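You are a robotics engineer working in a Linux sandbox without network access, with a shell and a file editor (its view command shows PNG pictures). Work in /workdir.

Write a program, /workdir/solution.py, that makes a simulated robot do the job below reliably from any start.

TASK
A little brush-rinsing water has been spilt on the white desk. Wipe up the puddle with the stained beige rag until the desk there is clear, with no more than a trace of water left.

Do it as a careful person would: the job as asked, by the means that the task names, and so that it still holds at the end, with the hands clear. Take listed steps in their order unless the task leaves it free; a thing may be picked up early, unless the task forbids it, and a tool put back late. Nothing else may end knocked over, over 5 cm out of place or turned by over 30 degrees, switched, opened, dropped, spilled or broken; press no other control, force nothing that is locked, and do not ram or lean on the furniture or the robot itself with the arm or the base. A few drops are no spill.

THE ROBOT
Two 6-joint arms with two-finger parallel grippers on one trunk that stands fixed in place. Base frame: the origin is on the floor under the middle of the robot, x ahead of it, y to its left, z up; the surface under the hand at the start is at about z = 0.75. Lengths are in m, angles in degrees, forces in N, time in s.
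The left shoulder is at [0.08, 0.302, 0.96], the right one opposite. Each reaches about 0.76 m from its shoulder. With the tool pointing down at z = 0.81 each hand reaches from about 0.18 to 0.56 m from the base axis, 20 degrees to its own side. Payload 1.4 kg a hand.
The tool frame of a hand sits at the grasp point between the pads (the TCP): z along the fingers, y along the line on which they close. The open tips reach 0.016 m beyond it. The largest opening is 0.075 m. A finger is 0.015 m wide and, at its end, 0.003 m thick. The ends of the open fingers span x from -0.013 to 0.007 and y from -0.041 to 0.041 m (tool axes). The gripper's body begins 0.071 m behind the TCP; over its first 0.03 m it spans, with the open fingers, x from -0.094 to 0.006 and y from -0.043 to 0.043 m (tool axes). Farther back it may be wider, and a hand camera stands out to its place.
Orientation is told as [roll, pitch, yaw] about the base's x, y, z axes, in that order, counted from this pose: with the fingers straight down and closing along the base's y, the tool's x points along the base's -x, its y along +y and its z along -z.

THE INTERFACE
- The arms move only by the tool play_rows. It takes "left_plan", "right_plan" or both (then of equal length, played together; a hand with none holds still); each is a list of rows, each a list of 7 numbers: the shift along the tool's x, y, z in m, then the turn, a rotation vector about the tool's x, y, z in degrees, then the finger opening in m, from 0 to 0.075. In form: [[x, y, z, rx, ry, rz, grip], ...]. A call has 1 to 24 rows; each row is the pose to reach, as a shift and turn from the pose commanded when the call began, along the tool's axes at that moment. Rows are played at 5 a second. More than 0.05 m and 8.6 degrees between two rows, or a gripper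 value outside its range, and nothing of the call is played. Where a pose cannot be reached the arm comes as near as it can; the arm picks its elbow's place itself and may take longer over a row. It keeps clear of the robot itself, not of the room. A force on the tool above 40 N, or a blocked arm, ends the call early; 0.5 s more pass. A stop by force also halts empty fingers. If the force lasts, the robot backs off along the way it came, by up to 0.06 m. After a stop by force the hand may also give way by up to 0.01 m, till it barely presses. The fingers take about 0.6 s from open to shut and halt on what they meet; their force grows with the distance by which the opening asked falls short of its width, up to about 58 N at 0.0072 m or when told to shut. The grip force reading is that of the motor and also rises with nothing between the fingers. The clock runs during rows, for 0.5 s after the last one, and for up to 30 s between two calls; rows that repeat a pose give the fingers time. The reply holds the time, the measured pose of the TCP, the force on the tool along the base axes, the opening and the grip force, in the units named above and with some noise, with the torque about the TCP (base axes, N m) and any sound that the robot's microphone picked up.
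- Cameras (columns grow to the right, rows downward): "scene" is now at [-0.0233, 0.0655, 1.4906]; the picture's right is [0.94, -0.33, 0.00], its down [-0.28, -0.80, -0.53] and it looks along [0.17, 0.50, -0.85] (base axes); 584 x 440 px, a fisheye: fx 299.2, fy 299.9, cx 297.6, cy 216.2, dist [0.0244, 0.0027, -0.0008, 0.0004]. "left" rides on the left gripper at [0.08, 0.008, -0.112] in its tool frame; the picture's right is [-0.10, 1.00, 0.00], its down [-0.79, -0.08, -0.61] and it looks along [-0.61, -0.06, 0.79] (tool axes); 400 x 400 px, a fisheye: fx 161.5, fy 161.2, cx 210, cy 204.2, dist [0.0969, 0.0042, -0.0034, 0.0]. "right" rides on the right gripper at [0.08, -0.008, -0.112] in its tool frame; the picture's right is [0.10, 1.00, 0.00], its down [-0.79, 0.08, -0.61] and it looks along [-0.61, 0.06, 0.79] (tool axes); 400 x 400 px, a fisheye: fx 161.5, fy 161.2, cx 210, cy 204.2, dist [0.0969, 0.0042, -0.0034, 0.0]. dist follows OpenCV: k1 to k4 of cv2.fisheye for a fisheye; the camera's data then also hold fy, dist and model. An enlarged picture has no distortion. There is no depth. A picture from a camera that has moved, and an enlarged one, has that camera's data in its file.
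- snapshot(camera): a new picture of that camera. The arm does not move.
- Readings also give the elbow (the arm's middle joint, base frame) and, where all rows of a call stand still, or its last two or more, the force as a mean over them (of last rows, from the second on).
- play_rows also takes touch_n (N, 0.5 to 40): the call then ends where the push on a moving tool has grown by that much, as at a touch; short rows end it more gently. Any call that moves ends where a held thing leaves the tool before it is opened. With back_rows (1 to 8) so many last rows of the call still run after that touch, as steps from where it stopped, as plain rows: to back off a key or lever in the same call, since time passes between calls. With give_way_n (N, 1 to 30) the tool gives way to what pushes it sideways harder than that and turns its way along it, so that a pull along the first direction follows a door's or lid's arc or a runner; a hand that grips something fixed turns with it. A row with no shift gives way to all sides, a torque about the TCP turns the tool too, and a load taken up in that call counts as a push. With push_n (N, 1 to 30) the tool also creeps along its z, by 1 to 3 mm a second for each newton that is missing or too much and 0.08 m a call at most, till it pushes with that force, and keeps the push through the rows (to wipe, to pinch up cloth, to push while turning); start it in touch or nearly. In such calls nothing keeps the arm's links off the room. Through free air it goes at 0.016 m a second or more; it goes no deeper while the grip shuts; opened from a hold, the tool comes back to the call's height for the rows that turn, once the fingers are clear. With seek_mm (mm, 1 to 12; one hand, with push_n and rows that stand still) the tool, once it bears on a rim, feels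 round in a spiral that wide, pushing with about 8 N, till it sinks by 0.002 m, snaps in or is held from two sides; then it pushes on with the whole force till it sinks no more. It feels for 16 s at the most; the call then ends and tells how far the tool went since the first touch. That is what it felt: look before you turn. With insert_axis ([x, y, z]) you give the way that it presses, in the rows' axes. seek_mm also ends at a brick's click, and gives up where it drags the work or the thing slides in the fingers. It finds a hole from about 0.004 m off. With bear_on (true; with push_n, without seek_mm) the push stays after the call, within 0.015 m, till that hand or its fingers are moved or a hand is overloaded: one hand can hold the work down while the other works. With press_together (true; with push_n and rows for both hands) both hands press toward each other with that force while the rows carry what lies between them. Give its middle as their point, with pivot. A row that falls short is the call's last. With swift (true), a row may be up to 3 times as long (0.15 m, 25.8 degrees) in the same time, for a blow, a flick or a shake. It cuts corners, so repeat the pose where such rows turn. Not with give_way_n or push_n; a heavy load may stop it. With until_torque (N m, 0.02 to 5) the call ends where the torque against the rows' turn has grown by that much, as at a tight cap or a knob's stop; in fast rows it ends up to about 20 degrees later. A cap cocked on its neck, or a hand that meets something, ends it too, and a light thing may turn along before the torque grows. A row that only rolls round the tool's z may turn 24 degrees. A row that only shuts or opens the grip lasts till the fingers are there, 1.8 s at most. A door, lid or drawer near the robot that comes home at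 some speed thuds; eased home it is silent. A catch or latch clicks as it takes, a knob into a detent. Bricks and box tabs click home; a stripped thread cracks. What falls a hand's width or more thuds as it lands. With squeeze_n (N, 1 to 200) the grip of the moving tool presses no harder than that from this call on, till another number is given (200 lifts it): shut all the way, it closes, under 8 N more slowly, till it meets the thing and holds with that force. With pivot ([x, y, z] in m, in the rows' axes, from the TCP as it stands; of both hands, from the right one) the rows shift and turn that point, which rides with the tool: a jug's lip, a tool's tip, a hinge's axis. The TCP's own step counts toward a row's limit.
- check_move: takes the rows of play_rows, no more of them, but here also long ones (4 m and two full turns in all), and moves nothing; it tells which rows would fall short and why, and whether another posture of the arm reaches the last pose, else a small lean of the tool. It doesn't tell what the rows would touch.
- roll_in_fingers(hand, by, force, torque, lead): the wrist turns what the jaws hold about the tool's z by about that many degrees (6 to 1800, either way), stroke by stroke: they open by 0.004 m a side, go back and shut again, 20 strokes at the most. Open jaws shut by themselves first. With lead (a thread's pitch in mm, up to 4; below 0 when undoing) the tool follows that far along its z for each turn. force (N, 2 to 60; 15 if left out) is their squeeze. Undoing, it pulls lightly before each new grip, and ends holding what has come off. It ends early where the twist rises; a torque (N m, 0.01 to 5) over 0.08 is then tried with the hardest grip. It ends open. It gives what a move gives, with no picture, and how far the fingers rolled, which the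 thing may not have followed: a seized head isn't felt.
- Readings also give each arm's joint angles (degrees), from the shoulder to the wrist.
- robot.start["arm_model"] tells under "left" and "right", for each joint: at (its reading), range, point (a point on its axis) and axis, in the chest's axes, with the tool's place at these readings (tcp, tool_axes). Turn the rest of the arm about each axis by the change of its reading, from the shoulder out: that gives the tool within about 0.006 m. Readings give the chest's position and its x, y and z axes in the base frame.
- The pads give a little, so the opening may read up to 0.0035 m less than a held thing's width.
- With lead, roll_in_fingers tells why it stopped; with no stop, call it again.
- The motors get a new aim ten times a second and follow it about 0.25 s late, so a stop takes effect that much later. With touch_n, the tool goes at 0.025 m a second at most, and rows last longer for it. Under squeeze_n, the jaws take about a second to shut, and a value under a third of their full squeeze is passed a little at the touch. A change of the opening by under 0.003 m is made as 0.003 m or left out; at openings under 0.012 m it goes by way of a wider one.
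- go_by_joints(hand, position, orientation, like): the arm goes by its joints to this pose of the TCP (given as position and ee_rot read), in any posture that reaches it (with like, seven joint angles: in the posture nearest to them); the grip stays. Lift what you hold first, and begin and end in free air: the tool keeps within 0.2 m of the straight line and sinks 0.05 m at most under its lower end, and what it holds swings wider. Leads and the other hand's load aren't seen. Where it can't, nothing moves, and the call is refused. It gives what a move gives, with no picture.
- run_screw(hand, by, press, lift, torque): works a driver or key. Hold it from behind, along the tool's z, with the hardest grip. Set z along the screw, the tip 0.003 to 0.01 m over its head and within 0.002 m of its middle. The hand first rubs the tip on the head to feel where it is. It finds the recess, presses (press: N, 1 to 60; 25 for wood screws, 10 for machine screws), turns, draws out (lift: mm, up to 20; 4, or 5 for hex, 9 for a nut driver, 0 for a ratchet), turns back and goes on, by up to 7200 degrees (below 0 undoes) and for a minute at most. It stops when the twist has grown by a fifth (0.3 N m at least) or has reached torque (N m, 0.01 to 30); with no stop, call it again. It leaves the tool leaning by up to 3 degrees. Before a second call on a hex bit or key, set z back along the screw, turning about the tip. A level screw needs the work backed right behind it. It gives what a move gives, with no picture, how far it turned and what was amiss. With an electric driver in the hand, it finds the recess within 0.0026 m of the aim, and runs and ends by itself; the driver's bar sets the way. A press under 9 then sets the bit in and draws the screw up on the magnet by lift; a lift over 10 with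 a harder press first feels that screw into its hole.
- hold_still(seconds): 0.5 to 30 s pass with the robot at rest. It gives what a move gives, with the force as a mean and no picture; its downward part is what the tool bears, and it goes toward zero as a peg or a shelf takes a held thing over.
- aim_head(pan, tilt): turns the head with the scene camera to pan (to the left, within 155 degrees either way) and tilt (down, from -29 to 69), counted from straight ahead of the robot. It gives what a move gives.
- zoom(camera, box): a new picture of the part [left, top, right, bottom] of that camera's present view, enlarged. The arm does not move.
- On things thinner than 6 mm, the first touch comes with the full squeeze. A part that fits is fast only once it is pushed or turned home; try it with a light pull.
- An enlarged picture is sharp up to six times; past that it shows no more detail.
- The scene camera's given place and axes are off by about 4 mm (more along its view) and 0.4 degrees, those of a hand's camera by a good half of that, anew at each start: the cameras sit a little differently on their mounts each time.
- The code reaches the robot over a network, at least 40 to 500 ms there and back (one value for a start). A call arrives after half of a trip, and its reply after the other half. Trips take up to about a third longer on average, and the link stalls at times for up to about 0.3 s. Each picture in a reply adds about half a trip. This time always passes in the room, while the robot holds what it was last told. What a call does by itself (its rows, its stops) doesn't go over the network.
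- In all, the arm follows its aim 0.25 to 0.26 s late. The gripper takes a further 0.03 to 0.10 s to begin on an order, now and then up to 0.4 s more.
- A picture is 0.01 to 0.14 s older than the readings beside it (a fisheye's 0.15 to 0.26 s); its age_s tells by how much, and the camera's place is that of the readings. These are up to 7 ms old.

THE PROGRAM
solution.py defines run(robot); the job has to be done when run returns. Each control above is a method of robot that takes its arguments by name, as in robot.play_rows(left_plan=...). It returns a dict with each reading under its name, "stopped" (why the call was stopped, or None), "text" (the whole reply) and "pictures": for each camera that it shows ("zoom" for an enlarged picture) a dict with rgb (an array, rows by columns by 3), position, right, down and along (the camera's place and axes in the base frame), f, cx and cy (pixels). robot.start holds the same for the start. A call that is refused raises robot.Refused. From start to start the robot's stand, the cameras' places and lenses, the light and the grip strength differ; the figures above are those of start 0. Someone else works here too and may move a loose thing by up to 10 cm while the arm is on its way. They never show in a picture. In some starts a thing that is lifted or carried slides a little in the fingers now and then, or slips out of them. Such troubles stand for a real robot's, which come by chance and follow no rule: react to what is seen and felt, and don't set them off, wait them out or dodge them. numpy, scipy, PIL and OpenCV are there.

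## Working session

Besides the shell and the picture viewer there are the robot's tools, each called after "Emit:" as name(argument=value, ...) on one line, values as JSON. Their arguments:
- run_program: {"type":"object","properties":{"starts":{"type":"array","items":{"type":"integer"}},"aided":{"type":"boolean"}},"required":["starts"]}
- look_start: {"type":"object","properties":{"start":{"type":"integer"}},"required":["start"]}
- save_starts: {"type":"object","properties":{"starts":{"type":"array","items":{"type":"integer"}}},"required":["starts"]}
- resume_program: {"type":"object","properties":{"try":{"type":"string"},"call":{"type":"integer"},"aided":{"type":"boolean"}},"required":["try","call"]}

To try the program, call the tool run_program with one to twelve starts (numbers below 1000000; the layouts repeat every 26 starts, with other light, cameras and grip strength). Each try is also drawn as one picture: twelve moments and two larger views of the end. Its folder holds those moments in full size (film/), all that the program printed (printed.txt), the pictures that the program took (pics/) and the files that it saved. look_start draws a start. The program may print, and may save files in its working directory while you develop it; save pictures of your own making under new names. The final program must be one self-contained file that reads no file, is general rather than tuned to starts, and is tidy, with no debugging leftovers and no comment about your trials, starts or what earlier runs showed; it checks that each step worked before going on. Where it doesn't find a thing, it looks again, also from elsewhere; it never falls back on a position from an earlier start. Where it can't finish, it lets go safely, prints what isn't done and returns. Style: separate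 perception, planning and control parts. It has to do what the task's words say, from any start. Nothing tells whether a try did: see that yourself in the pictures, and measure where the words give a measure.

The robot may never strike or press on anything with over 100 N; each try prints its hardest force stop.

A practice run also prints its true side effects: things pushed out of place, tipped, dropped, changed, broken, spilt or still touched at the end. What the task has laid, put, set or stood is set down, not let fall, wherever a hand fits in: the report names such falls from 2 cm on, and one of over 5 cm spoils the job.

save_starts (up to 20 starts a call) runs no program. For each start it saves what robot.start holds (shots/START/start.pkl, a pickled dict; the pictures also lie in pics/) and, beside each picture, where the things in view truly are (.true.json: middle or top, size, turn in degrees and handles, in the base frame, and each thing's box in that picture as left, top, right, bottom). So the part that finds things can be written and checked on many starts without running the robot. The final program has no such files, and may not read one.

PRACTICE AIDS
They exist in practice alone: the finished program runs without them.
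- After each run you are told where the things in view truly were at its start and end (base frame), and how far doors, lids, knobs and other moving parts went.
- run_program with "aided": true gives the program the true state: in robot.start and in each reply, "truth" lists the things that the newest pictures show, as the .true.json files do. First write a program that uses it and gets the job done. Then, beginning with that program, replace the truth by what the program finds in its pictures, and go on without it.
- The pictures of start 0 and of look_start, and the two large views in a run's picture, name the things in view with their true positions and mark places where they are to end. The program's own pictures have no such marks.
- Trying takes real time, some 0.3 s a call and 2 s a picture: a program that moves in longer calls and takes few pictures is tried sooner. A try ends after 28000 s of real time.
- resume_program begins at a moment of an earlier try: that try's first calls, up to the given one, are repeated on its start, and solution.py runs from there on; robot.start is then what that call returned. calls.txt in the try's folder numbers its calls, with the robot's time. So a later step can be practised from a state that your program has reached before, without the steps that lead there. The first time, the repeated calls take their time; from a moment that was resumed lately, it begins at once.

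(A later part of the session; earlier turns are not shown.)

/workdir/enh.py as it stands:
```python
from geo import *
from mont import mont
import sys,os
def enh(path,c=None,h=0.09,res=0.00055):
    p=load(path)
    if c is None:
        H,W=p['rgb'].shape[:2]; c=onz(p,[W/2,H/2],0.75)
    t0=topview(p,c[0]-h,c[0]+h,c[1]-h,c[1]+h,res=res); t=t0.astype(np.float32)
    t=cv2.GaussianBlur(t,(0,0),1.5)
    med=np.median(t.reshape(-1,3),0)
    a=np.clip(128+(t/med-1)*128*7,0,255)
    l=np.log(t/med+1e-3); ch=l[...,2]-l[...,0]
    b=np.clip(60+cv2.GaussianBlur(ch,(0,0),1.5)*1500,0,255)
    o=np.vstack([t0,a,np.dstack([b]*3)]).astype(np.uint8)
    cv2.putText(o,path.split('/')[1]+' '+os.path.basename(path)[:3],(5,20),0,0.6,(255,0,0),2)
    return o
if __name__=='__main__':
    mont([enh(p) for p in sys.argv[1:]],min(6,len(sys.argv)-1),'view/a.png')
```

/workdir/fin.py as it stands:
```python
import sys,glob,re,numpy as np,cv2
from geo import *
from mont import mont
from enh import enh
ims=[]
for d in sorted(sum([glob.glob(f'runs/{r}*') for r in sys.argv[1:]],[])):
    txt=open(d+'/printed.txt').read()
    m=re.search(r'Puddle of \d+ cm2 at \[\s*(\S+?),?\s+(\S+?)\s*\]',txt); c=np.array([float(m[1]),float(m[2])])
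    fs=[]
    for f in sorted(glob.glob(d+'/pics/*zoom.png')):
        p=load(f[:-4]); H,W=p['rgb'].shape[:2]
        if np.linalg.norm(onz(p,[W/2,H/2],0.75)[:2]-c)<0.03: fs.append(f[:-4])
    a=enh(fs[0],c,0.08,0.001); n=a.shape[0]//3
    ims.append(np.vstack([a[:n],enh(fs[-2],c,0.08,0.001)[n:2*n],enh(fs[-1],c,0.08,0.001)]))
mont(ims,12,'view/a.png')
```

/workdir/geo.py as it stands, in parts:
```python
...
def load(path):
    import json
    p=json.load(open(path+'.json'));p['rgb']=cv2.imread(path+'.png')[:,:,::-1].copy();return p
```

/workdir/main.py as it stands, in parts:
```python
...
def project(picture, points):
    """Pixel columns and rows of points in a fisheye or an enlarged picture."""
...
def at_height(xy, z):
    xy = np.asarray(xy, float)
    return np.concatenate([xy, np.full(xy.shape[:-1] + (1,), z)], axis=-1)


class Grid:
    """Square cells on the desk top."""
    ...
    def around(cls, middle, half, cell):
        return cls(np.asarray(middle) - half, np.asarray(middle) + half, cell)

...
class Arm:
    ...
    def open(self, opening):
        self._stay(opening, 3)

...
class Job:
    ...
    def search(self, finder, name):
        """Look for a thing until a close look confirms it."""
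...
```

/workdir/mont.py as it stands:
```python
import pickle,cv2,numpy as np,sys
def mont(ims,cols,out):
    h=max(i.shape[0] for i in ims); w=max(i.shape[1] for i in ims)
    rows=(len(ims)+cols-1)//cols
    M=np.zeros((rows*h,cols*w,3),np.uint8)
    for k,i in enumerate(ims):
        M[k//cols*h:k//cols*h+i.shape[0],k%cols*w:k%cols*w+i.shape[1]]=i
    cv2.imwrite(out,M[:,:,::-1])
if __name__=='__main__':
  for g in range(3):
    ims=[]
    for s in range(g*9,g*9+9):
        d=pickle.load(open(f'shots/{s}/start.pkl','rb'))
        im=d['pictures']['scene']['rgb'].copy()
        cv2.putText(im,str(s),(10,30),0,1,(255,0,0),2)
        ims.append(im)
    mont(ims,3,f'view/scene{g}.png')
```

Emit:
run_program(starts=[100,101,102,103,104,105,106,107,108,109,110,111])

```text
start 100: the program ran to its end; ended at 162 s after 92 calls; force stops 0; side effects: none; picture: runs/025_start100/film.png
truly, at the start (base frame, m): stained rag middle [0.359, 0.284, 0.757], its own corners [[0.423, 0.229, 0.753], [0.352, 0.199, 0.751], [0.266, 0.313, 0.751], [0.362, 0.322, 0.751]], 71% lying open; rinsing cup middle [0.396, 0.037, 0.793], turned 180.0 degrees; yellow paint brush middle [0.384, -0.119, 0.837], turned -178.0 degrees; wax dauber middle [0.392, -0.042, 0.785], turned 180.0 degrees; red paint brush middle [0.385, -0.132, 0.838], turned 179.0 degrees; brush pot middle [0.405, -0.125, 0.8], turned 180.0 degrees; yellow jar cap middle [0.384, 0.446, 0.789], turned -90.0 degrees; yellow paint jar middle [0.384, 0.446, 0.771], turned -90.0 degrees; open wax tin middle [0.49, -0.095, 0.76], turned 180.0 degrees; red jar cap middle [0.447, 0.466, 0.789], turned -90.0 degrees; black jar cap middle [0.386, 0.522, 0.789], turned -90.0 degrees; red paint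 jar middle [0.447, 0.466, 0.771], turned -90.0 degrees; black paint jar middle [0.386, 0.522, 0.771], turned -90.0 degrees; grey insole middle [0.582, 0.023, 0.752], turned 3.0 degrees; green jar cap middle [0.51, 0.478, 0.789], turned -90.0 degrees; green paint jar middle [0.51, 0.478, 0.771], turned -90.0 degrees
truly, at the end (base frame, m): stained rag middle [0.364, 0.292, 0.76], its own corners [[0.436, 0.272, 0.752], [0.344, 0.291, 0.75], [0.301, 0.259, 0.754], [0.41, 0.334, 0.753]], 31% lying open; yellow jar cap middle [0.384, 0.446, 0.789], turned -90.0 degrees; yellow paint jar middle [0.384, 0.446, 0.771], turned -90.0 degrees; black jar cap middle [0.386, 0.522, 0.789], turned -90.0 degrees; red jar cap middle [0.447, 0.466, 0.789], turned -90.0 degrees; kitchen scale tare button middle [0.404, -0.505, 0.769], slid to -0.0 (shut 0.0, open 0.002); black paint jar middle [0.386, 0.522, 0.771], turned -90.0 degrees; red paint jar middle [0.447, 0.466, 0.771], turned -90.0 degrees; kitchen scale middle [0.49, -0.45, 0.759], turned -90.0 degrees; green jar cap middle [0.51, 0.478, 0.789], turned -90.0 degrees; red paint brush middle [0.385, -0.132, 0.838], turned 179.0 degrees; green paint jar middle [0.51, 0.478, 0.771], turned -90.0 degrees; yellow paint brush middle [0.384, -0.119, 0.837], turned -178.0 degrees; brush pot middle [0.405, -0.125, 0.8], turned 180.0 degrees; brown sneaker middle [0.529, -0.235, 0.801], turned -176.0 degrees; white paint jar middle [0.574, 0.412, 0.771], turned -90.0 degrees
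truly, parts that move: kitchen scale tare button slides from 0 (shut) to 2 (open) mm: -0 at the start, -0 to -0 on the way, -0 at the end
Puddle of 25 cm2 at [0.258 0.123].
Rag taken at [0.356 0.288].
Wipe 1: no water to be seen.
Wipe 2: no water to be seen.
Done: the desk is clear and the rag lies back in its place.

start 101: the program ran to its end; ended at 153 s after 92 calls; force stops 0; side effects: none; picture: runs/025_start101/film.png
truly, at the start (base frame, m): stained rag middle [0.359, 0.284, 0.757], its own corners [[0.423, 0.229, 0.753], [0.352, 0.199, 0.751], [0.266, 0.313, 0.751], [0.362, 0.322, 0.751]], 71% lying open; rinsing cup middle [0.396, 0.037, 0.793], turned 180.0 degrees; yellow jar cap middle [0.384, 0.446, 0.789], turned -90.0 degrees; wax dauber middle [0.392, -0.042, 0.785], turned 180.0 degrees; yellow paint brush middle [0.384, -0.119, 0.837], turned -178.0 degrees; red paint brush middle [0.385, -0.132, 0.838], turned 179.0 degrees; yellow paint jar middle [0.384, 0.446, 0.771], turned -90.0 degrees; black jar cap middle [0.386, 0.522, 0.789], turned -90.0 degrees; brush pot middle [0.405, -0.125, 0.8], turned 180.0 degrees; black paint jar middle [0.386, 0.522, 0.771], turned -90.0 degrees; red jar cap middle [0.447, 0.466, 0.789], turned -90.0 degrees; red paint jar middle [0.447, 0.466, 0.771], turned -90.0 degrees; open wax tin middle [0.49, -0.095, 0.76], turned 180.0 degrees; green jar cap middle [0.51, 0.478, 0.789], turned -90.0 degrees; green paint jar middle [0.51, 0.478, 0.771], turned -90.0 degrees; white paint jar middle [0.574, 0.412, 0.771], turned -90.0 degrees
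truly, at the end (base frame, m): stained rag middle [0.363, 0.282, 0.76], its own corners [[0.41, 0.236, 0.752], [0.353, 0.284, 0.75], [0.3, 0.256, 0.751], [0.403, 0.29, 0.751]], 35% lying open; yellow jar cap middle [0.384, 0.446, 0.789], turned -90.0 degrees; yellow paint jar middle [0.384, 0.446, 0.771], turned -90.0 degrees; black jar cap middle [0.386, 0.522, 0.789], turned -90.0 degrees; red jar cap middle [0.447, 0.466, 0.789], turned -90.0 degrees; black paint jar middle [0.386, 0.522, 0.771], turned -90.0 degrees; red paint jar middle [0.447, 0.466, 0.771], turned -90.0 degrees; red paint brush middle [0.385, -0.132, 0.838], turned 179.0 degrees; green jar cap middle [0.51, 0.478, 0.789], turned -90.0 degrees; kitchen scale middle [0.49, -0.45, 0.759], turned -90.0 degrees; yellow paint brush middle [0.384, -0.119, 0.837], turned -178.0 degrees; green paint jar middle [0.51, 0.478, 0.771], turned -90.0 degrees; brush pot middle [0.405, -0.125, 0.8], turned 180.0 degrees; brown sneaker middle [0.529, -0.235, 0.801], turned -176.0 degrees; white paint jar middle [0.574, 0.412, 0.771], turned -90.0 degrees; white shoelace middle [0.495, -0.605, 0.752]
truly, parts that move: kitchen scale tare button slides from 0 (shut) to 2 (open) mm: -0 at the start, -0 to -0 on the way, -0 at the end
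Puddle of 24 cm2 at [0.257 0.118].
Rag taken at [0.353 0.281].
Wipe 1: no water to be seen.
Wipe 2: no water to be seen.
Done: the desk is clear and the rag lies back in its place.

start 102: the program ran to its end; ended at 160 s after 92 calls; force stops 0; side effects: none; picture: runs/025_start102/film.png
truly, at the start (base frame, m): stained rag middle [0.359, 0.284, 0.757], its own corners [[0.423, 0.229, 0.753], [0.352, 0.199, 0.751], [0.266, 0.313, 0.751], [0.362, 0.322, 0.751]], 71% lying open; yellow paint brush middle [0.384, -0.119, 0.837], turned -178.0 degrees; red paint brush middle [0.385, -0.132, 0.838], turned 179.0 degrees; yellow jar cap middle [0.384, 0.446, 0.789], turned -90.0 degrees; rinsing cup middle [0.396, 0.037, 0.793], turned 180.0 degrees; wax dauber middle [0.392, -0.042, 0.785], turned 180.0 degrees; yellow paint jar middle [0.384, 0.446, 0.771], turned -90.0 degrees; black jar cap middle [0.386, 0.522, 0.789], turned -90.0 degrees; brush pot middle [0.405, -0.125, 0.8], turned 180.0 degrees; red jar cap middle [0.447, 0.466, 0.789], turned -90.0 degrees; black paint jar middle [0.386, 0.522, 0.771], turned -90.0 degrees; red paint jar middle [0.447, 0.466, 0.771], turned -90.0 degrees; open wax tin middle [0.49, -0.095, 0.76], turned 180.0 degrees; green jar cap middle [0.51, 0.478, 0.789], turned -90.0 degrees; green paint jar middle [0.51, 0.478, 0.771], turned -90.0 degrees; white paint jar middle [0.574, 0.412, 0.771], turned -90.0 degrees
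truly, at the end (base frame, m): stained rag middle [0.363, 0.293, 0.76], its own corners [[0.422, 0.306, 0.751], [0.322, 0.282, 0.756], [0.32, 0.273, 0.757], [0.412, 0.322, 0.752]], 29% lying open; yellow jar cap middle [0.384, 0.446, 0.789], turned -90.0 degrees; yellow paint jar middle [0.384, 0.446, 0.771], turned -90.0 degrees; black jar cap middle [0.386, 0.522, 0.789], turned -90.0 degrees; red jar cap middle [0.447, 0.466, 0.789], turned -90.0 degrees; black paint jar middle [0.386, 0.522, 0.771], turned -90.0 degrees; red paint jar middle [0.447, 0.466, 0.771], turned -90.0 degrees; kitchen scale middle [0.49, -0.45, 0.759], turned -90.0 degrees; green jar cap middle [0.51, 0.478, 0.789], turned -90.0 degrees; red paint brush middle [0.385, -0.132, 0.838], turned 179.0 degrees; green paint jar middle [0.51, 0.478, 0.771], turned -90.0 degrees; yellow paint brush middle [0.384, -0.119, 0.837], turned -178.0 degrees; brush pot middle [0.405, -0.125, 0.8], turned 180.0 degrees; brown sneaker middle [0.529, -0.235, 0.801], turned -176.0 degrees; white paint jar middle [0.574, 0.412, 0.771], turned -90.0 degrees; white shoelace middle [0.495, -0.605, 0.752]
truly, parts that move: kitchen scale tare button slides from 0 (shut) to 2 (open) mm: -0 at the start, -0 to -0 on the way, -0 at the end
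Puddle of 24 cm2 at [0.256 0.12 ].
Rag taken at [0.357 0.288].
Wipe 1: no water to be seen.
Wipe 2: no water to be seen.
Done: the desk is clear and the rag lies back in its place.

start 103: the program ran to its end; ended at 155 s after 91 calls; force stops 0; side effects: none; picture: runs/025_start103/film.png
truly, at the start (base frame, m): stained rag middle [0.359, 0.284, 0.757], its own corners [[0.423, 0.229, 0.753], [0.352, 0.199, 0.751], [0.266, 0.313, 0.751], [0.362, 0.322, 0.751]], 71% lying open; rinsing cup middle [0.396, 0.037, 0.793], turned 180.0 degrees; wax dauber middle [0.392, -0.042, 0.785], turned 180.0 degrees; yellow paint brush middle [0.384, -0.119, 0.837], turned -178.0 degrees; red paint brush middle [0.385, -0.132, 0.838], turned 179.0 degrees; yellow jar cap middle [0.384, 0.446, 0.789], turned -90.0 degrees; yellow paint jar middle [0.384, 0.446, 0.771], turned -90.0 degrees; brush pot middle [0.405, -0.125, 0.8], turned 180.0 degrees; black jar cap middle [0.386, 0.522, 0.789], turned -90.0 degrees; red jar cap middle [0.447, 0.466, 0.789], turned -90.0 degrees; black paint jar middle [0.386, 0.522, 0.771], turned -90.0 degrees; red paint jar middle [0.447, 0.466, 0.771], turned -90.0 degrees; open wax tin middle [0.49, -0.095, 0.76], turned 180.0 degrees; green jar cap middle [0.51, 0.478, 0.789], turned -90.0 degrees; green paint jar middle [0.51, 0.478, 0.771], turned -90.0 degrees; grey insole middle [0.582, 0.023, 0.752], turned 3.0 degrees
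truly, at the end (base frame, m): stained rag middle [0.367, 0.293, 0.761], its own corners [[0.433, 0.272, 0.753], [0.332, 0.281, 0.75], [0.315, 0.289, 0.75], [0.416, 0.326, 0.753]], 29% lying open; yellow jar cap middle [0.384, 0.446, 0.789], turned -90.0 degrees; yellow paint jar middle [0.384, 0.446, 0.771], turned -90.0 degrees; black jar cap middle [0.386, 0.522, 0.789], turned -90.0 degrees; red jar cap middle [0.447, 0.466, 0.789], turned -90.0 degrees; black paint jar middle [0.386, 0.522, 0.771], turned -90.0 degrees; red paint jar middle [0.447, 0.466, 0.771], turned -90.0 degrees; kitchen scale middle [0.49, -0.45, 0.759], turned -90.0 degrees; green jar cap middle [0.51, 0.478, 0.789], turned -90.0 degrees; red paint brush middle [0.385, -0.132, 0.838], turned 179.0 degrees; green paint jar middle [0.51, 0.478, 0.771], turned -90.0 degrees; yellow paint brush middle [0.384, -0.119, 0.837], turned -178.0 degrees; brush pot middle [0.405, -0.125, 0.8], turned 180.0 degrees; brown sneaker middle [0.529, -0.235, 0.801], turned -176.0 degrees; white paint jar middle [0.574, 0.412, 0.771], turned -90.0 degrees; white shoelace middle [0.495, -0.605, 0.752]
truly, parts that move: kitchen scale tare button slides from 0 (shut) to 2 (open) mm: -0 at the start, -0 to -0 on the way, -0 at the end
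Puddle of 24 cm2 at [0.259 0.121].
Rag taken at [0.349 0.284].
Wipe 1: no water to be seen.
Wipe 2: no water to be seen.
Done: the desk is clear and the rag lies back in its place.

start 104: the program ran to its end; ended at 156 s after 92 calls; force stops 0; side effects: none; picture: runs/025_start104/film.png
truly, at the start (base frame, m): stained rag middle [0.409, 0.284, 0.757], its own corners [[0.473, 0.229, 0.753], [0.402, 0.199, 0.751], [0.316, 0.313, 0.751], [0.412, 0.322, 0.751]], 71% lying open; yellow paint brush middle [0.434, -0.119, 0.837], turned -178.0 degrees; red paint brush middle [0.435, -0.132, 0.838], turned 179.0 degrees; rinsing cup middle [0.446, 0.037, 0.793], turned 180.0 degrees; wax dauber middle [0.442, -0.042, 0.785], turned 180.0 degrees; yellow jar cap middle [0.434, 0.446, 0.789], turned -90.0 degrees; brush pot middle [0.455, -0.125, 0.8], turned 180.0 degrees; yellow paint jar middle [0.434, 0.446, 0.771], turned -90.0 degrees; black jar cap middle [0.436, 0.522, 0.789], turned -90.0 degrees; red jar cap middle [0.497, 0.466, 0.789], turned -90.0 degrees; black paint jar middle [0.436, 0.522, 0.771], turned -90.0 degrees; red paint jar middle [0.497, 0.466, 0.771], turned -90.0 degrees; open wax tin middle [0.54, -0.095, 0.76], turned 180.0 degrees; green jar cap middle [0.56, 0.478, 0.789], turned -90.0 degrees; green paint jar middle [0.56, 0.478, 0.771], turned -90.0 degrees; middle desk drawer middle [0.259, 0.225, 0.633], slid to 0.0 (shut 0.0, open 0.22)
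truly, at the end (base frame, m): stained rag middle [0.412, 0.282, 0.759], its own corners [[0.457, 0.228, 0.751], [0.407, 0.286, 0.753], [0.382, 0.261, 0.75], [0.433, 0.321, 0.75]], 39% lying open; yellow jar cap middle [0.434, 0.446, 0.789], turned -90.0 degrees; yellow paint jar middle [0.434, 0.446, 0.771], turned -90.0 degrees; black jar cap middle [0.436, 0.522, 0.789], turned -90.0 degrees; black paint jar middle [0.436, 0.522, 0.771], turned -90.0 degrees; red jar cap middle [0.497, 0.466, 0.789], turned -90.0 degrees; red paint jar middle [0.497, 0.466, 0.771], turned -90.0 degrees; red paint brush middle [0.435, -0.132, 0.838], turned 179.0 degrees; kitchen scale middle [0.54, -0.45, 0.759], turned -90.0 degrees; green jar cap middle [0.56, 0.478, 0.789], turned -90.0 degrees; yellow paint brush middle [0.434, -0.119, 0.837], turned -178.0 degrees; green paint jar middle [0.56, 0.478, 0.771], turned -90.0 degrees; brush pot middle [0.455, -0.125, 0.8], turned 180.0 degrees; brown sneaker middle [0.579, -0.235, 0.801], turned -176.0 degrees; white paint jar middle [0.624, 0.412, 0.771], turned -90.0 degrees; white shoelace middle [0.545, -0.605, 0.752]
truly, parts that move: middle desk drawer slides from 0 (shut) to 220 (open) mm: 0 at the start, 0 to 0 on the way, 0 at the end; kitchen scale tare button slides from 0 (shut) to 2 (open) mm: -0 at the start, -0 to -0 on the way, -0 at the end; right desk drawer slides from 0 (shut) to 220 (open) mm: 0 at the start, 0 to 0 on the way, 0 at the end
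Puddle of 24 cm2 at [0.308 0.117].
Rag taken at [0.399 0.282].
Wipe 1: no water to be seen.
Wipe 2: no water to be seen.
Done: the desk is clear and the rag lies back in its place.

start 105: the program ran to its end; ended at 205 s after 92 calls; force stops 0; side effects: none; picture: runs/025_start105/film.png
truly, at the start (base frame, m): stained rag middle [0.359, 0.234, 0.757], its own corners [[0.423, 0.179, 0.753], [0.352, 0.149, 0.751], [0.266, 0.263, 0.751], [0.362, 0.272, 0.751]], 71% lying open; rinsing cup middle [0.396, -0.013, 0.793], turned 180.0 degrees; wax dauber middle [0.392, -0.092, 0.785], turned 180.0 degrees; yellow paint brush middle [0.384, -0.169, 0.837], turned -178.0 degrees; red paint brush middle [0.385, -0.182, 0.838], turned 179.0 degrees; brush pot middle [0.405, -0.175, 0.8], turned 180.0 degrees; yellow jar cap middle [0.384, 0.396, 0.789], turned -90.0 degrees; yellow paint jar middle [0.384, 0.396, 0.771], turned -90.0 degrees; open wax tin middle [0.49, -0.145, 0.76], turned 180.0 degrees; black jar cap middle [0.386, 0.472, 0.789], turned -90.0 degrees; red jar cap middle [0.447, 0.416, 0.789], turned -90.0 degrees; black paint jar middle [0.386, 0.472, 0.771], turned -90.0 degrees; red paint jar middle [0.447, 0.416, 0.771], turned -90.0 degrees; grey insole middle [0.582, -0.027, 0.752], turned 3.0 degrees; green jar cap middle [0.51, 0.428, 0.789], turned -90.0 degrees; green paint jar middle [0.51, 0.428, 0.771], turned -90.0 degrees
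truly, at the end (base frame, m): stained rag middle [0.363, 0.241, 0.759], its own corners [[0.404, 0.2, 0.751], [0.331, 0.236, 0.753], [0.316, 0.218, 0.759], [0.391, 0.248, 0.751]], 29% lying open; yellow jar cap middle [0.384, 0.396, 0.789], turned -90.0 degrees; black jar cap middle [0.386, 0.472, 0.789], turned -90.0 degrees; yellow paint jar middle [0.384, 0.396, 0.771], turned -90.0 degrees; black paint jar middle [0.386, 0.472, 0.771], turned -90.0 degrees; red jar cap middle [0.447, 0.416, 0.789], turned -90.0 degrees; red paint brush middle [0.385, -0.182, 0.838], turned 179.0 degrees; red paint jar middle [0.447, 0.416, 0.771], turned -90.0 degrees; kitchen scale tare button middle [0.404, -0.555, 0.769], slid to -0.0 (shut 0.0, open 0.002); green jar cap middle [0.51, 0.428, 0.789], turned -90.0 degrees; brush pot middle [0.405, -0.175, 0.8], turned 180.0 degrees; green paint jar middle [0.51, 0.428, 0.771], turned -90.0 degrees; kitchen scale middle [0.49, -0.5, 0.759], turned -90.0 degrees; brown sneaker middle [0.529, -0.285, 0.801], turned -176.0 degrees; white paint jar middle [0.574, 0.362, 0.771], turned -90.0 degrees; mixing cup middle [0.585, 0.438, 0.773], turned 180.0 degrees
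truly, parts that move: kitchen scale tare button slides from 0 (shut) to 2 (open) mm: -0 at the start, -0 to -0 on the way, -0 at the end; right desk drawer slides from 0 (shut) to 220 (open) mm: 0 at the start, 0 to 0 on the way, 0 at the end
Puddle of 24 cm2 at [0.258 0.073].
Rag taken at [0.353 0.23 ].
Wipe 1: no water to be seen.
Wipe 2: no water to be seen.
Done: the desk is clear and the rag lies back in its place.

start 106: the program ran to its end; ended at 158 s after 92 calls; force stops 0; side effects: none; picture: runs/025_start106/film.png
truly, at the start (base frame, m): stained rag middle [0.359, 0.284, 0.757], its own corners [[0.423, 0.229, 0.753], [0.352, 0.199, 0.751], [0.266, 0.313, 0.751], [0.362, 0.322, 0.751]], 71% lying open; rinsing cup middle [0.396, 0.037, 0.793], turned 180.0 degrees; yellow jar cap middle [0.384, 0.446, 0.789], turned -90.0 degrees; wax dauber middle [0.392, -0.042, 0.785], turned 180.0 degrees; yellow paint brush middle [0.384, -0.119, 0.837], turned -178.0 degrees; red paint brush middle [0.385, -0.132, 0.838], turned 179.0 degrees; yellow paint jar middle [0.384, 0.446, 0.771], turned -90.0 degrees; black jar cap middle [0.386, 0.522, 0.789], turned -90.0 degrees; red jar cap middle [0.447, 0.466, 0.789], turned -90.0 degrees; brush pot middle [0.405, -0.125, 0.8], turned 180.0 degrees; black paint jar middle [0.386, 0.522, 0.771], turned -90.0 degrees; red paint jar middle [0.447, 0.466, 0.771], turned -90.0 degrees; green jar cap middle [0.51, 0.478, 0.789], turned -90.0 degrees; green paint jar middle [0.51, 0.478, 0.771], turned -90.0 degrees; open wax tin middle [0.49, -0.095, 0.76], turned 180.0 degrees; white paint jar middle [0.574, 0.412, 0.771], turned -90.0 degrees
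truly, at the end (base frame, m): stained rag middle [0.369, 0.298, 0.76], its own corners [[0.429, 0.327, 0.752], [0.342, 0.278, 0.751], [0.309, 0.268, 0.754], [0.391, 0.341, 0.753]], 27% lying open; yellow jar cap middle [0.384, 0.446, 0.789], turned -90.0 degrees; yellow paint jar middle [0.384, 0.446, 0.771], turned -90.0 degrees; black jar cap middle [0.386, 0.522, 0.789], turned -90.0 degrees; red jar cap middle [0.447, 0.466, 0.789], turned -90.0 degrees; black paint jar middle [0.386, 0.522, 0.771], turned -90.0 degrees; red paint jar middle [0.447, 0.466, 0.771], turned -90.0 degrees; green jar cap middle [0.51, 0.478, 0.789], turned -90.0 degrees; kitchen scale middle [0.49, -0.45, 0.759], turned -90.0 degrees; red paint brush middle [0.385, -0.132, 0.838], turned 179.0 degrees; green paint jar middle [0.51, 0.478, 0.771], turned -90.0 degrees; yellow paint brush middle [0.384, -0.119, 0.837], turned -178.0 degrees; brush pot middle [0.405, -0.125, 0.8], turned 180.0 degrees; brown sneaker middle [0.529, -0.235, 0.801], turned -176.0 degrees; white paint jar middle [0.574, 0.412, 0.771], turned -90.0 degrees; white shoelace middle [0.495, -0.605, 0.752]
truly, parts that move: kitchen scale tare button slides from 0 (shut) to 2 (open) mm: -0 at the start, -0 to -0 on the way, -0 at the end; right desk drawer slides from 0 (shut) to 220 (open) mm: 0 at the start, 0 to 0 on the way, 0 at the end
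Puddle of 24 cm2 at [0.254 0.12 ].
Rag taken at [0.346 0.285].
Wipe 1: no water to be seen.
Wipe 2: no water to be seen.
Done: the desk is clear and the rag lies back in its place.

start 107: the program ran to its end; ended at 171 s after 92 calls; force stops 0; side effects: none; picture: runs/025_start107/film.png
truly, at the start (base frame, m): stained rag middle [0.409, 0.284, 0.757], its own corners [[0.473, 0.229, 0.753], [0.402, 0.199, 0.751], [0.316, 0.313, 0.751], [0.412, 0.322, 0.751]], 71% lying open; yellow jar cap middle [0.434, 0.446, 0.789], turned -90.0 degrees; rinsing cup middle [0.446, 0.037, 0.793], turned 180.0 degrees; yellow paint brush middle [0.434, -0.119, 0.837], turned -178.0 degrees; wax dauber middle [0.442, -0.042, 0.785], turned 180.0 degrees; red paint brush middle [0.435, -0.132, 0.838], turned 179.0 degrees; yellow paint jar middle [0.434, 0.446, 0.771], turned -90.0 degrees; black jar cap middle [0.436, 0.522, 0.789], turned -90.0 degrees; black paint jar middle [0.436, 0.522, 0.771], turned -90.0 degrees; brush pot middle [0.455, -0.125, 0.8], turned 180.0 degrees; red jar cap middle [0.497, 0.466, 0.789], turned -90.0 degrees; red paint jar middle [0.497, 0.466, 0.771], turned -90.0 degrees; green jar cap middle [0.56, 0.478, 0.789], turned -90.0 degrees; open wax tin middle [0.54, -0.095, 0.76], turned 180.0 degrees; green paint jar middle [0.56, 0.478, 0.771], turned -90.0 degrees; middle desk drawer middle [0.259, 0.225, 0.633], slid to 0.0 (shut 0.0, open 0.22)
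truly, at the end (base frame, m): stained rag middle [0.408, 0.306, 0.76], its own corners [[0.469, 0.296, 0.751], [0.391, 0.266, 0.75], [0.359, 0.287, 0.75], [0.434, 0.348, 0.754]], 29% lying open; yellow jar cap middle [0.434, 0.446, 0.789], turned -90.0 degrees; yellow paint jar middle [0.434, 0.446, 0.771], turned -90.0 degrees; black jar cap middle [0.436, 0.522, 0.789], turned -90.0 degrees; black paint jar middle [0.436, 0.522, 0.771], turned -90.0 degrees; red jar cap middle [0.497, 0.466, 0.789], turned -90.0 degrees; red paint jar middle [0.497, 0.466, 0.771], turned -90.0 degrees; red paint brush middle [0.435, -0.132, 0.838], turned 179.0 degrees; yellow paint brush middle [0.434, -0.119, 0.837], turned -178.0 degrees; green jar cap middle [0.56, 0.478, 0.789], turned -90.0 degrees; kitchen scale middle [0.54, -0.45, 0.759], turned -90.0 degrees; green paint jar middle [0.56, 0.478, 0.771], turned -90.0 degrees; brush pot middle [0.455, -0.125, 0.8], turned 180.0 degrees; brown sneaker middle [0.579, -0.235, 0.801], turned -176.0 degrees; white paint jar middle [0.624, 0.412, 0.771], turned -90.0 degrees; white shoelace middle [0.545, -0.605, 0.752]
truly, parts that move: middle desk drawer slides from 0 (shut) to 220 (open) mm: 0 at the start, 0 to 0 on the way, 0 at the end; kitchen scale tare button slides from 0 (shut) to 2 (open) mm: -0 at the start, -0 to -0 on the way, -0 at the end; right desk drawer slides from 0 (shut) to 220 (open) mm: 0 at the start, 0 to 0 on the way, 0 at the end
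Puddle of 24 cm2 at [0.303 0.128].
Rag taken at [0.402 0.283].
Wipe 1: no water to be seen.
Wipe 2: no water to be seen.
Done: the desk is clear and the rag lies back in its place.

start 108: the program ran to its end; ended at 183 s after 92 calls; force stops 0; side effects: none; picture: runs/025_start108/film.png
truly, at the start (base frame, m): stained rag middle [0.359, 0.234, 0.757], its own corners [[0.423, 0.179, 0.753], [0.352, 0.149, 0.751], [0.266, 0.263, 0.751], [0.362, 0.272, 0.751]], 71% lying open; rinsing cup middle [0.396, -0.013, 0.793], turned 180.0 degrees; yellow jar cap middle [0.384, 0.396, 0.789], turned -90.0 degrees; black jar cap middle [0.386, 0.472, 0.789], turned -90.0 degrees; yellow paint jar middle [0.384, 0.396, 0.771], turned -90.0 degrees; black paint jar middle [0.386, 0.472, 0.771], turned -90.0 degrees; wax dauber middle [0.392, -0.092, 0.785], turned 180.0 degrees; red jar cap middle [0.447, 0.416, 0.789], turned -90.0 degrees; yellow paint brush middle [0.384, -0.169, 0.837], turned -178.0 degrees; red paint jar middle [0.447, 0.416, 0.771], turned -90.0 degrees; red paint brush middle [0.385, -0.182, 0.838], turned 179.0 degrees; brush pot middle [0.405, -0.175, 0.8], turned 180.0 degrees; green jar cap middle [0.51, 0.428, 0.789], turned -90.0 degrees; green paint jar middle [0.51, 0.428, 0.771], turned -90.0 degrees; open wax tin middle [0.49, -0.145, 0.76], turned 180.0 degrees; white paint jar middle [0.574, 0.362, 0.771], turned -90.0 degrees
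truly, at the end (base frame, m): stained rag middle [0.379, 0.241, 0.762], its own corners [[0.438, 0.229, 0.751], [0.362, 0.236, 0.75], [0.322, 0.217, 0.75], [0.405, 0.278, 0.752]], 28% lying open; yellow jar cap middle [0.384, 0.396, 0.789], turned -90.0 degrees; black jar cap middle [0.386, 0.472, 0.789], turned -90.0 degrees; yellow paint jar middle [0.384, 0.396, 0.771], turned -90.0 degrees; black paint jar middle [0.386, 0.472, 0.771], turned -90.0 degrees; red jar cap middle [0.447, 0.416, 0.789], turned -90.0 degrees; red paint brush middle [0.385, -0.182, 0.838], turned 179.0 degrees; red paint jar middle [0.447, 0.416, 0.771], turned -90.0 degrees; yellow paint brush middle [0.384, -0.169, 0.837], turned -178.0 degrees; kitchen scale tare button middle [0.404, -0.555, 0.769], slid to -0.0 (shut 0.0, open 0.002); green jar cap middle [0.51, 0.428, 0.789], turned -90.0 degrees; brush pot middle [0.405, -0.175, 0.8], turned 180.0 degrees; green paint jar middle [0.51, 0.428, 0.771], turned -90.0 degrees; kitchen scale middle [0.49, -0.5, 0.759], turned -90.0 degrees; brown sneaker middle [0.529, -0.285, 0.801], turned -176.0 degrees; white paint jar middle [0.574, 0.362, 0.771], turned -90.0 degrees
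truly, parts that move: kitchen scale tare button slides from 0 (shut) to 2 (open) mm: -0 at the start, -0 to -0 on the way, -0 at the end; right desk drawer slides from 0 (shut) to 220 (open) mm: 0 at the start, 0 to 0 on the way, 0 at the end
Puddle of 25 cm2 at [0.265 0.076].
Rag taken at [0.347 0.234].
Wipe 1: no water to be seen.
Wipe 2: no water to be seen.
Done: the desk is clear and the rag lies back in its place.

start 109: the program ran to its end; ended at 174 s after 92 calls; force stops 0; side effects: none; picture: runs/025_start109/film.png
truly, at the start (base frame, m): stained rag middle [0.359, 0.284, 0.757], its own corners [[0.423, 0.229, 0.753], [0.352, 0.199, 0.751], [0.266, 0.313, 0.751], [0.362, 0.322, 0.751]], 71% lying open; rinsing cup middle [0.396, 0.037, 0.793], turned 180.0 degrees; yellow jar cap middle [0.384, 0.446, 0.789], turned -90.0 degrees; wax dauber middle [0.392, -0.042, 0.785], turned 180.0 degrees; yellow paint jar middle [0.384, 0.446, 0.771], turned -90.0 degrees; yellow paint brush middle [0.384, -0.119, 0.837], turned -178.0 degrees; black jar cap middle [0.386, 0.522, 0.789], turned -90.0 degrees; red paint brush middle [0.385, -0.132, 0.838], turned 179.0 degrees; red jar cap middle [0.447, 0.466, 0.789], turned -90.0 degrees; black paint jar middle [0.386, 0.522, 0.771], turned -90.0 degrees; red paint jar middle [0.447, 0.466, 0.771], turned -90.0 degrees; brush pot middle [0.405, -0.125, 0.8], turned 180.0 degrees; green jar cap middle [0.51, 0.478, 0.789], turned -90.0 degrees; green paint jar middle [0.51, 0.478, 0.771], turned -90.0 degrees; open wax tin middle [0.49, -0.095, 0.76], turned 180.0 degrees; white paint jar middle [0.574, 0.412, 0.771], turned -90.0 degrees
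truly, at the end (base frame, m): stained rag middle [0.359, 0.282, 0.76], its own corners [[0.393, 0.233, 0.754], [0.331, 0.248, 0.75], [0.331, 0.27, 0.75], [0.387, 0.326, 0.752]], 31% lying open; yellow jar cap middle [0.384, 0.446, 0.789], turned -90.0 degrees; yellow paint jar middle [0.384, 0.446, 0.771], turned -90.0 degrees; black jar cap middle [0.386, 0.522, 0.789], turned -90.0 degrees; red jar cap middle [0.447, 0.466, 0.789], turned -90.0 degrees; black paint jar middle [0.386, 0.522, 0.771], turned -90.0 degrees; red paint jar middle [0.447, 0.466, 0.771], turned -90.0 degrees; green jar cap middle [0.51, 0.478, 0.789], turned -90.0 degrees; red paint brush middle [0.385, -0.132, 0.838], turned 179.0 degrees; kitchen scale middle [0.49, -0.45, 0.759], turned -90.0 degrees; green paint jar middle [0.51, 0.478, 0.771], turned -90.0 degrees; brush pot middle [0.405, -0.125, 0.8], turned 180.0 degrees; white paint jar middle [0.574, 0.412, 0.771], turned -90.0 degrees; brown sneaker middle [0.529, -0.235, 0.801], turned -176.0 degrees; white shoelace middle [0.495, -0.605, 0.752]; mixing cup middle [0.585, 0.488, 0.773], turned 180.0 degrees
truly, parts that move: kitchen scale tare button slides from 0 (shut) to 2 (open) mm: -0 at the start, -0 to -0 on the way, -0 at the end
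Puddle of 24 cm2 at [0.249 0.125].
Rag taken at [0.352 0.282].
Wipe 1: no water to be seen.
Wipe 2: no water to be seen.
Done: the desk is clear and the rag lies back in its place.

start 110: the program ran to its end; ended at 164 s after 92 calls; force stops 0; side effects: none; picture: runs/025_start110/film.png
truly, at the start (base frame, m): stained rag middle [0.409, 0.284, 0.757], its own corners [[0.473, 0.229, 0.753], [0.402, 0.199, 0.751], [0.316, 0.313, 0.751], [0.412, 0.322, 0.751]], 71% lying open; yellow paint brush middle [0.434, -0.119, 0.837], turned -178.0 degrees; rinsing cup middle [0.446, 0.037, 0.793], turned 180.0 degrees; wax dauber middle [0.442, -0.042, 0.785], turned 180.0 degrees; yellow jar cap middle [0.434, 0.446, 0.789], turned -90.0 degrees; brush pot middle [0.455, -0.125, 0.8], turned 180.0 degrees; yellow paint jar middle [0.434, 0.446, 0.771], turned -90.0 degrees; black jar cap middle [0.436, 0.522, 0.789], turned -90.0 degrees; red jar cap middle [0.497, 0.466, 0.789], turned -90.0 degrees; black paint jar middle [0.436, 0.522, 0.771], turned -90.0 degrees; red paint jar middle [0.497, 0.466, 0.771], turned -90.0 degrees; open wax tin middle [0.54, -0.095, 0.76], turned 180.0 degrees; green jar cap middle [0.56, 0.478, 0.789], turned -90.0 degrees; green paint jar middle [0.56, 0.478, 0.771], turned -90.0 degrees; white paint jar middle [0.624, 0.412, 0.771], turned -90.0 degrees; grey insole middle [0.632, 0.023, 0.752], turned 3.0 degrees
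truly, at the end (base frame, m): stained rag middle [0.423, 0.292, 0.76], its own corners [[0.49, 0.271, 0.751], [0.399, 0.279, 0.755], [0.377, 0.287, 0.758], [0.445, 0.331, 0.752]], 32% lying open; yellow jar cap middle [0.434, 0.446, 0.789], turned -90.0 degrees; yellow paint jar middle [0.434, 0.446, 0.771], turned -90.0 degrees; black jar cap middle [0.436, 0.522, 0.789], turned -90.0 degrees; black paint jar middle [0.436, 0.522, 0.771], turned -90.0 degrees; red jar cap middle [0.497, 0.466, 0.789], turned -90.0 degrees; red paint jar middle [0.497, 0.466, 0.771], turned -90.0 degrees; red paint brush middle [0.435, -0.132, 0.838], turned 179.0 degrees; yellow paint brush middle [0.434, -0.119, 0.837], turned -178.0 degrees; green jar cap middle [0.56, 0.478, 0.789], turned -90.0 degrees; kitchen scale middle [0.54, -0.45, 0.759], turned -90.0 degrees; green paint jar middle [0.56, 0.478, 0.771], turned -90.0 degrees; brush pot middle [0.455, -0.125, 0.8], turned 180.0 degrees; brown sneaker middle [0.579, -0.235, 0.801], turned -176.0 degrees; white paint jar middle [0.624, 0.412, 0.771], turned -90.0 degrees; white shoelace middle [0.545, -0.605, 0.752]
truly, parts that move: kitchen scale tare button slides from 0 (shut) to 2 (open) mm: -0 at the start, -0 to -0 on the way, -0 at the end; right desk drawer slides from 0 (shut) to 220 (open) mm: 0 at the start, 0 to 0 on the way, 0 at the end
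Puddle of 25 cm2 at [0.309 0.127].
Rag taken at [0.398 0.285].
Wipe 1: no water to be seen.
Wipe 2: no water to be seen.
Done: the desk is clear and the rag lies back in its place.

start 111: the program ran to its end; ended at 153 s after 92 calls; force stops 0; side effects: none; picture: runs/025_start111/film.png
truly, at the start (base frame, m): stained rag middle [0.359, 0.234, 0.757], its own corners [[0.423, 0.179, 0.753], [0.352, 0.149, 0.751], [0.266, 0.263, 0.751], [0.362, 0.272, 0.751]], 71% lying open; rinsing cup middle [0.396, -0.013, 0.793], turned 180.0 degrees; wax dauber middle [0.392, -0.092, 0.785], turned 180.0 degrees; yellow paint brush middle [0.384, -0.169, 0.837], turned -178.0 degrees; red paint brush middle [0.385, -0.182, 0.838], turned 179.0 degrees; yellow jar cap middle [0.384, 0.396, 0.789], turned -90.0 degrees; yellow paint jar middle [0.384, 0.396, 0.771], turned -90.0 degrees; brush pot middle [0.405, -0.175, 0.8], turned 180.0 degrees; black jar cap middle [0.386, 0.472, 0.789], turned -90.0 degrees; red jar cap middle [0.447, 0.416, 0.789], turned -90.0 degrees; black paint jar middle [0.386, 0.472, 0.771], turned -90.0 degrees; red paint jar middle [0.447, 0.416, 0.771], turned -90.0 degrees; open wax tin middle [0.49, -0.145, 0.76], turned 180.0 degrees; green jar cap middle [0.51, 0.428, 0.789], turned -90.0 degrees; green paint jar middle [0.51, 0.428, 0.771], turned -90.0 degrees; grey insole middle [0.582, -0.027, 0.752], turned 3.0 degrees
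truly, at the end (base frame, m): stained rag middle [0.368, 0.23, 0.761], its own corners [[0.433, 0.233, 0.753], [0.348, 0.222, 0.755], [0.33, 0.199, 0.751], [0.397, 0.271, 0.753]], 29% lying open; yellow jar cap middle [0.384, 0.396, 0.789], turned -90.0 degrees; black jar cap middle [0.386, 0.472, 0.789], turned -90.0 degrees; yellow paint jar middle [0.384, 0.396, 0.771], turned -90.0 degrees; black paint jar middle [0.386, 0.472, 0.771], turned -90.0 degrees; red jar cap middle [0.447, 0.416, 0.789], turned -90.0 degrees; red paint jar middle [0.447, 0.416, 0.771], turned -90.0 degrees; red paint brush middle [0.385, -0.182, 0.838], turned 179.0 degrees; yellow paint brush middle [0.384, -0.169, 0.837], turned -178.0 degrees; kitchen scale tare button middle [0.404, -0.555, 0.769], slid to -0.0 (shut 0.0, open 0.002); green jar cap middle [0.51, 0.428, 0.789], turned -90.0 degrees; green paint jar middle [0.51, 0.428, 0.771], turned -90.0 degrees; brush pot middle [0.405, -0.175, 0.8], turned 180.0 degrees; kitchen scale middle [0.49, -0.5, 0.759], turned -90.0 degrees; brown sneaker middle [0.529, -0.285, 0.801], turned -176.0 degrees; white paint jar middle [0.574, 0.362, 0.771], turned -90.0 degrees
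truly, parts that move: kitchen scale tare button slides from 0 (shut) to 2 (open) mm: -0 at the start, -0 to -0 on the way, -0 at the end
Puddle of 24 cm2 at [0.257 0.069].
Rag taken at [0.351 0.234].
Wipe 1: no water to be seen.
Wipe 2: no water to be seen.
Done: the desk is clear and the rag lies back in its place.
```

```bash
cd /workdir && python fin.py 025 && cp view/a.png view/final12.png; cmp main.py solution.py && echo same
```

```text
same
```

View /workdir/view/final12.png

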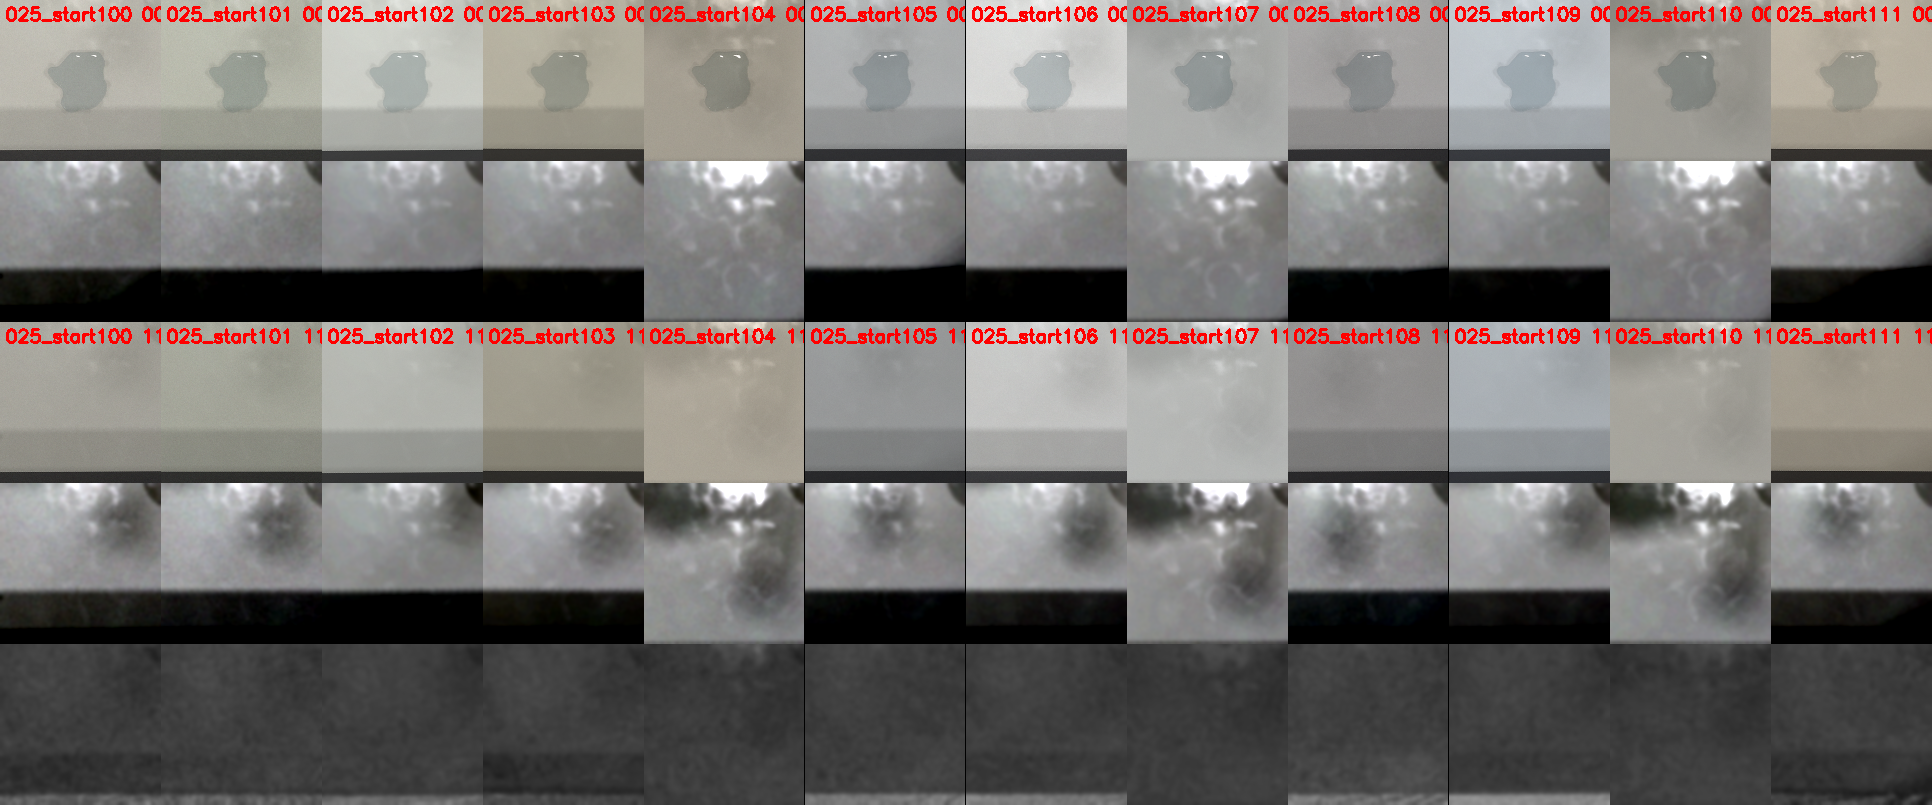

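View /workdir/runs/025_start111/film.png

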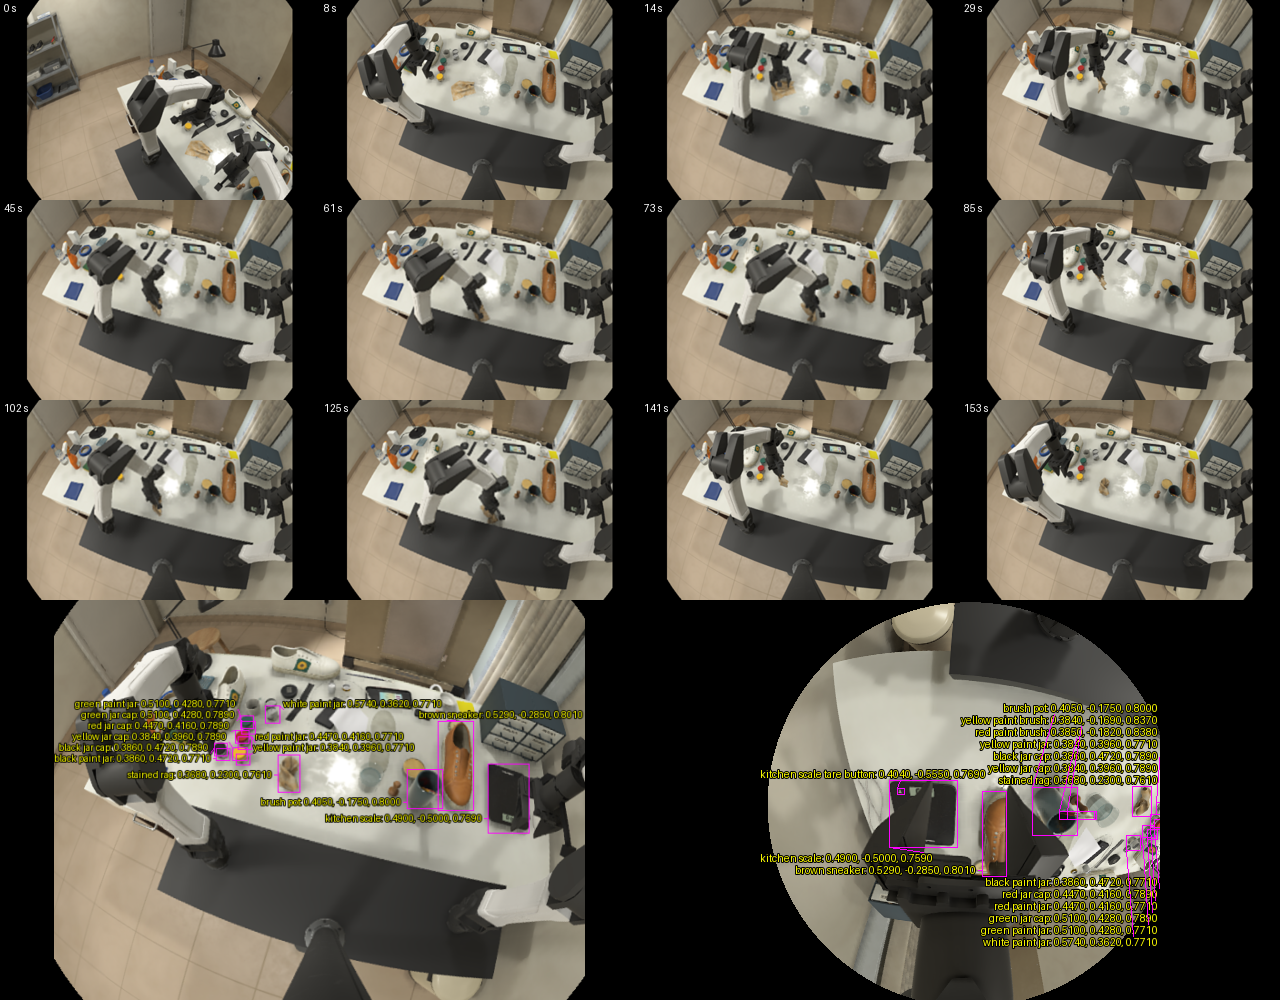

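```bash
cd /workdir && cat > cupcheck.py <<'EOF'
import sys,glob,re,numpy as np,cv2
from geo import *
import main as M
from mont import mont
ims=[]
for d in sorted(sum([glob.glob(f'runs/{r}*') for r in sys.argv[1:]],[])):
    m=re.search(r'Puddle of \d+ cm2 at \[\s*(\S+?),?\s+(\S+?)\s*\]',open(d+'/printed.txt').read()); c=np.array([float(m[1]),float(m[2])])+[0.16,-0.11]
    fs=[f for f in sorted(glob.glob(d+'/pics/*scene.png'))]
    ps=[load(f[:-4]) for f in fs]
    last=ps[-1]; first=next(p for p in ps if np.allclose(p['along'],last['along'],atol=2e-3))
    g=M.Grid.around(c,0.08,0.001); out=[]
    for p in (first,last):
        u,v=(a.astype(np.float32) for a in M.project(p,M.at_height(g.xy,0.75)))
        out.append(cv2.remap(np.asarray(p['rgb']).astype(np.uint8),u,v,cv2.INTER_CUBIC)[::-1,::-1])
    a,b=[o.astype(np.float32).mean(2) for o in out]
    sh,_=cv2.phaseCorrelate(a[30:130,30:130].copy(),b[30:130,30:130].copy(),cv2.createHanningWindow((100,100),cv2.CV_32F))
    print(d,np.round(sh,1),end='; ')
    ims.append(np.vstack(out))
mont(ims,12,'view/a.png')
EOF
python cupcheck.py 025
```

```text
runs/025_start100 [-0. -0.]; runs/025_start101 [-0.3  0.1]; runs/025_start102 [ 0.  -0.1]; runs/025_start103 [ 0. -0.]; runs/025_start104 [-0.2 -0.2]; runs/025_start105 [-0.2 -0. ]; runs/025_start106 [-0. -0.]; runs/025_start107 [-0.1  0. ]; runs/025_start108 [-0.   0.1]; runs/025_start109 [ 0.  -0.1]; runs/025_start110 [-0.1  0.1]; runs/025_start111 [-0.1  0. ]; 
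```

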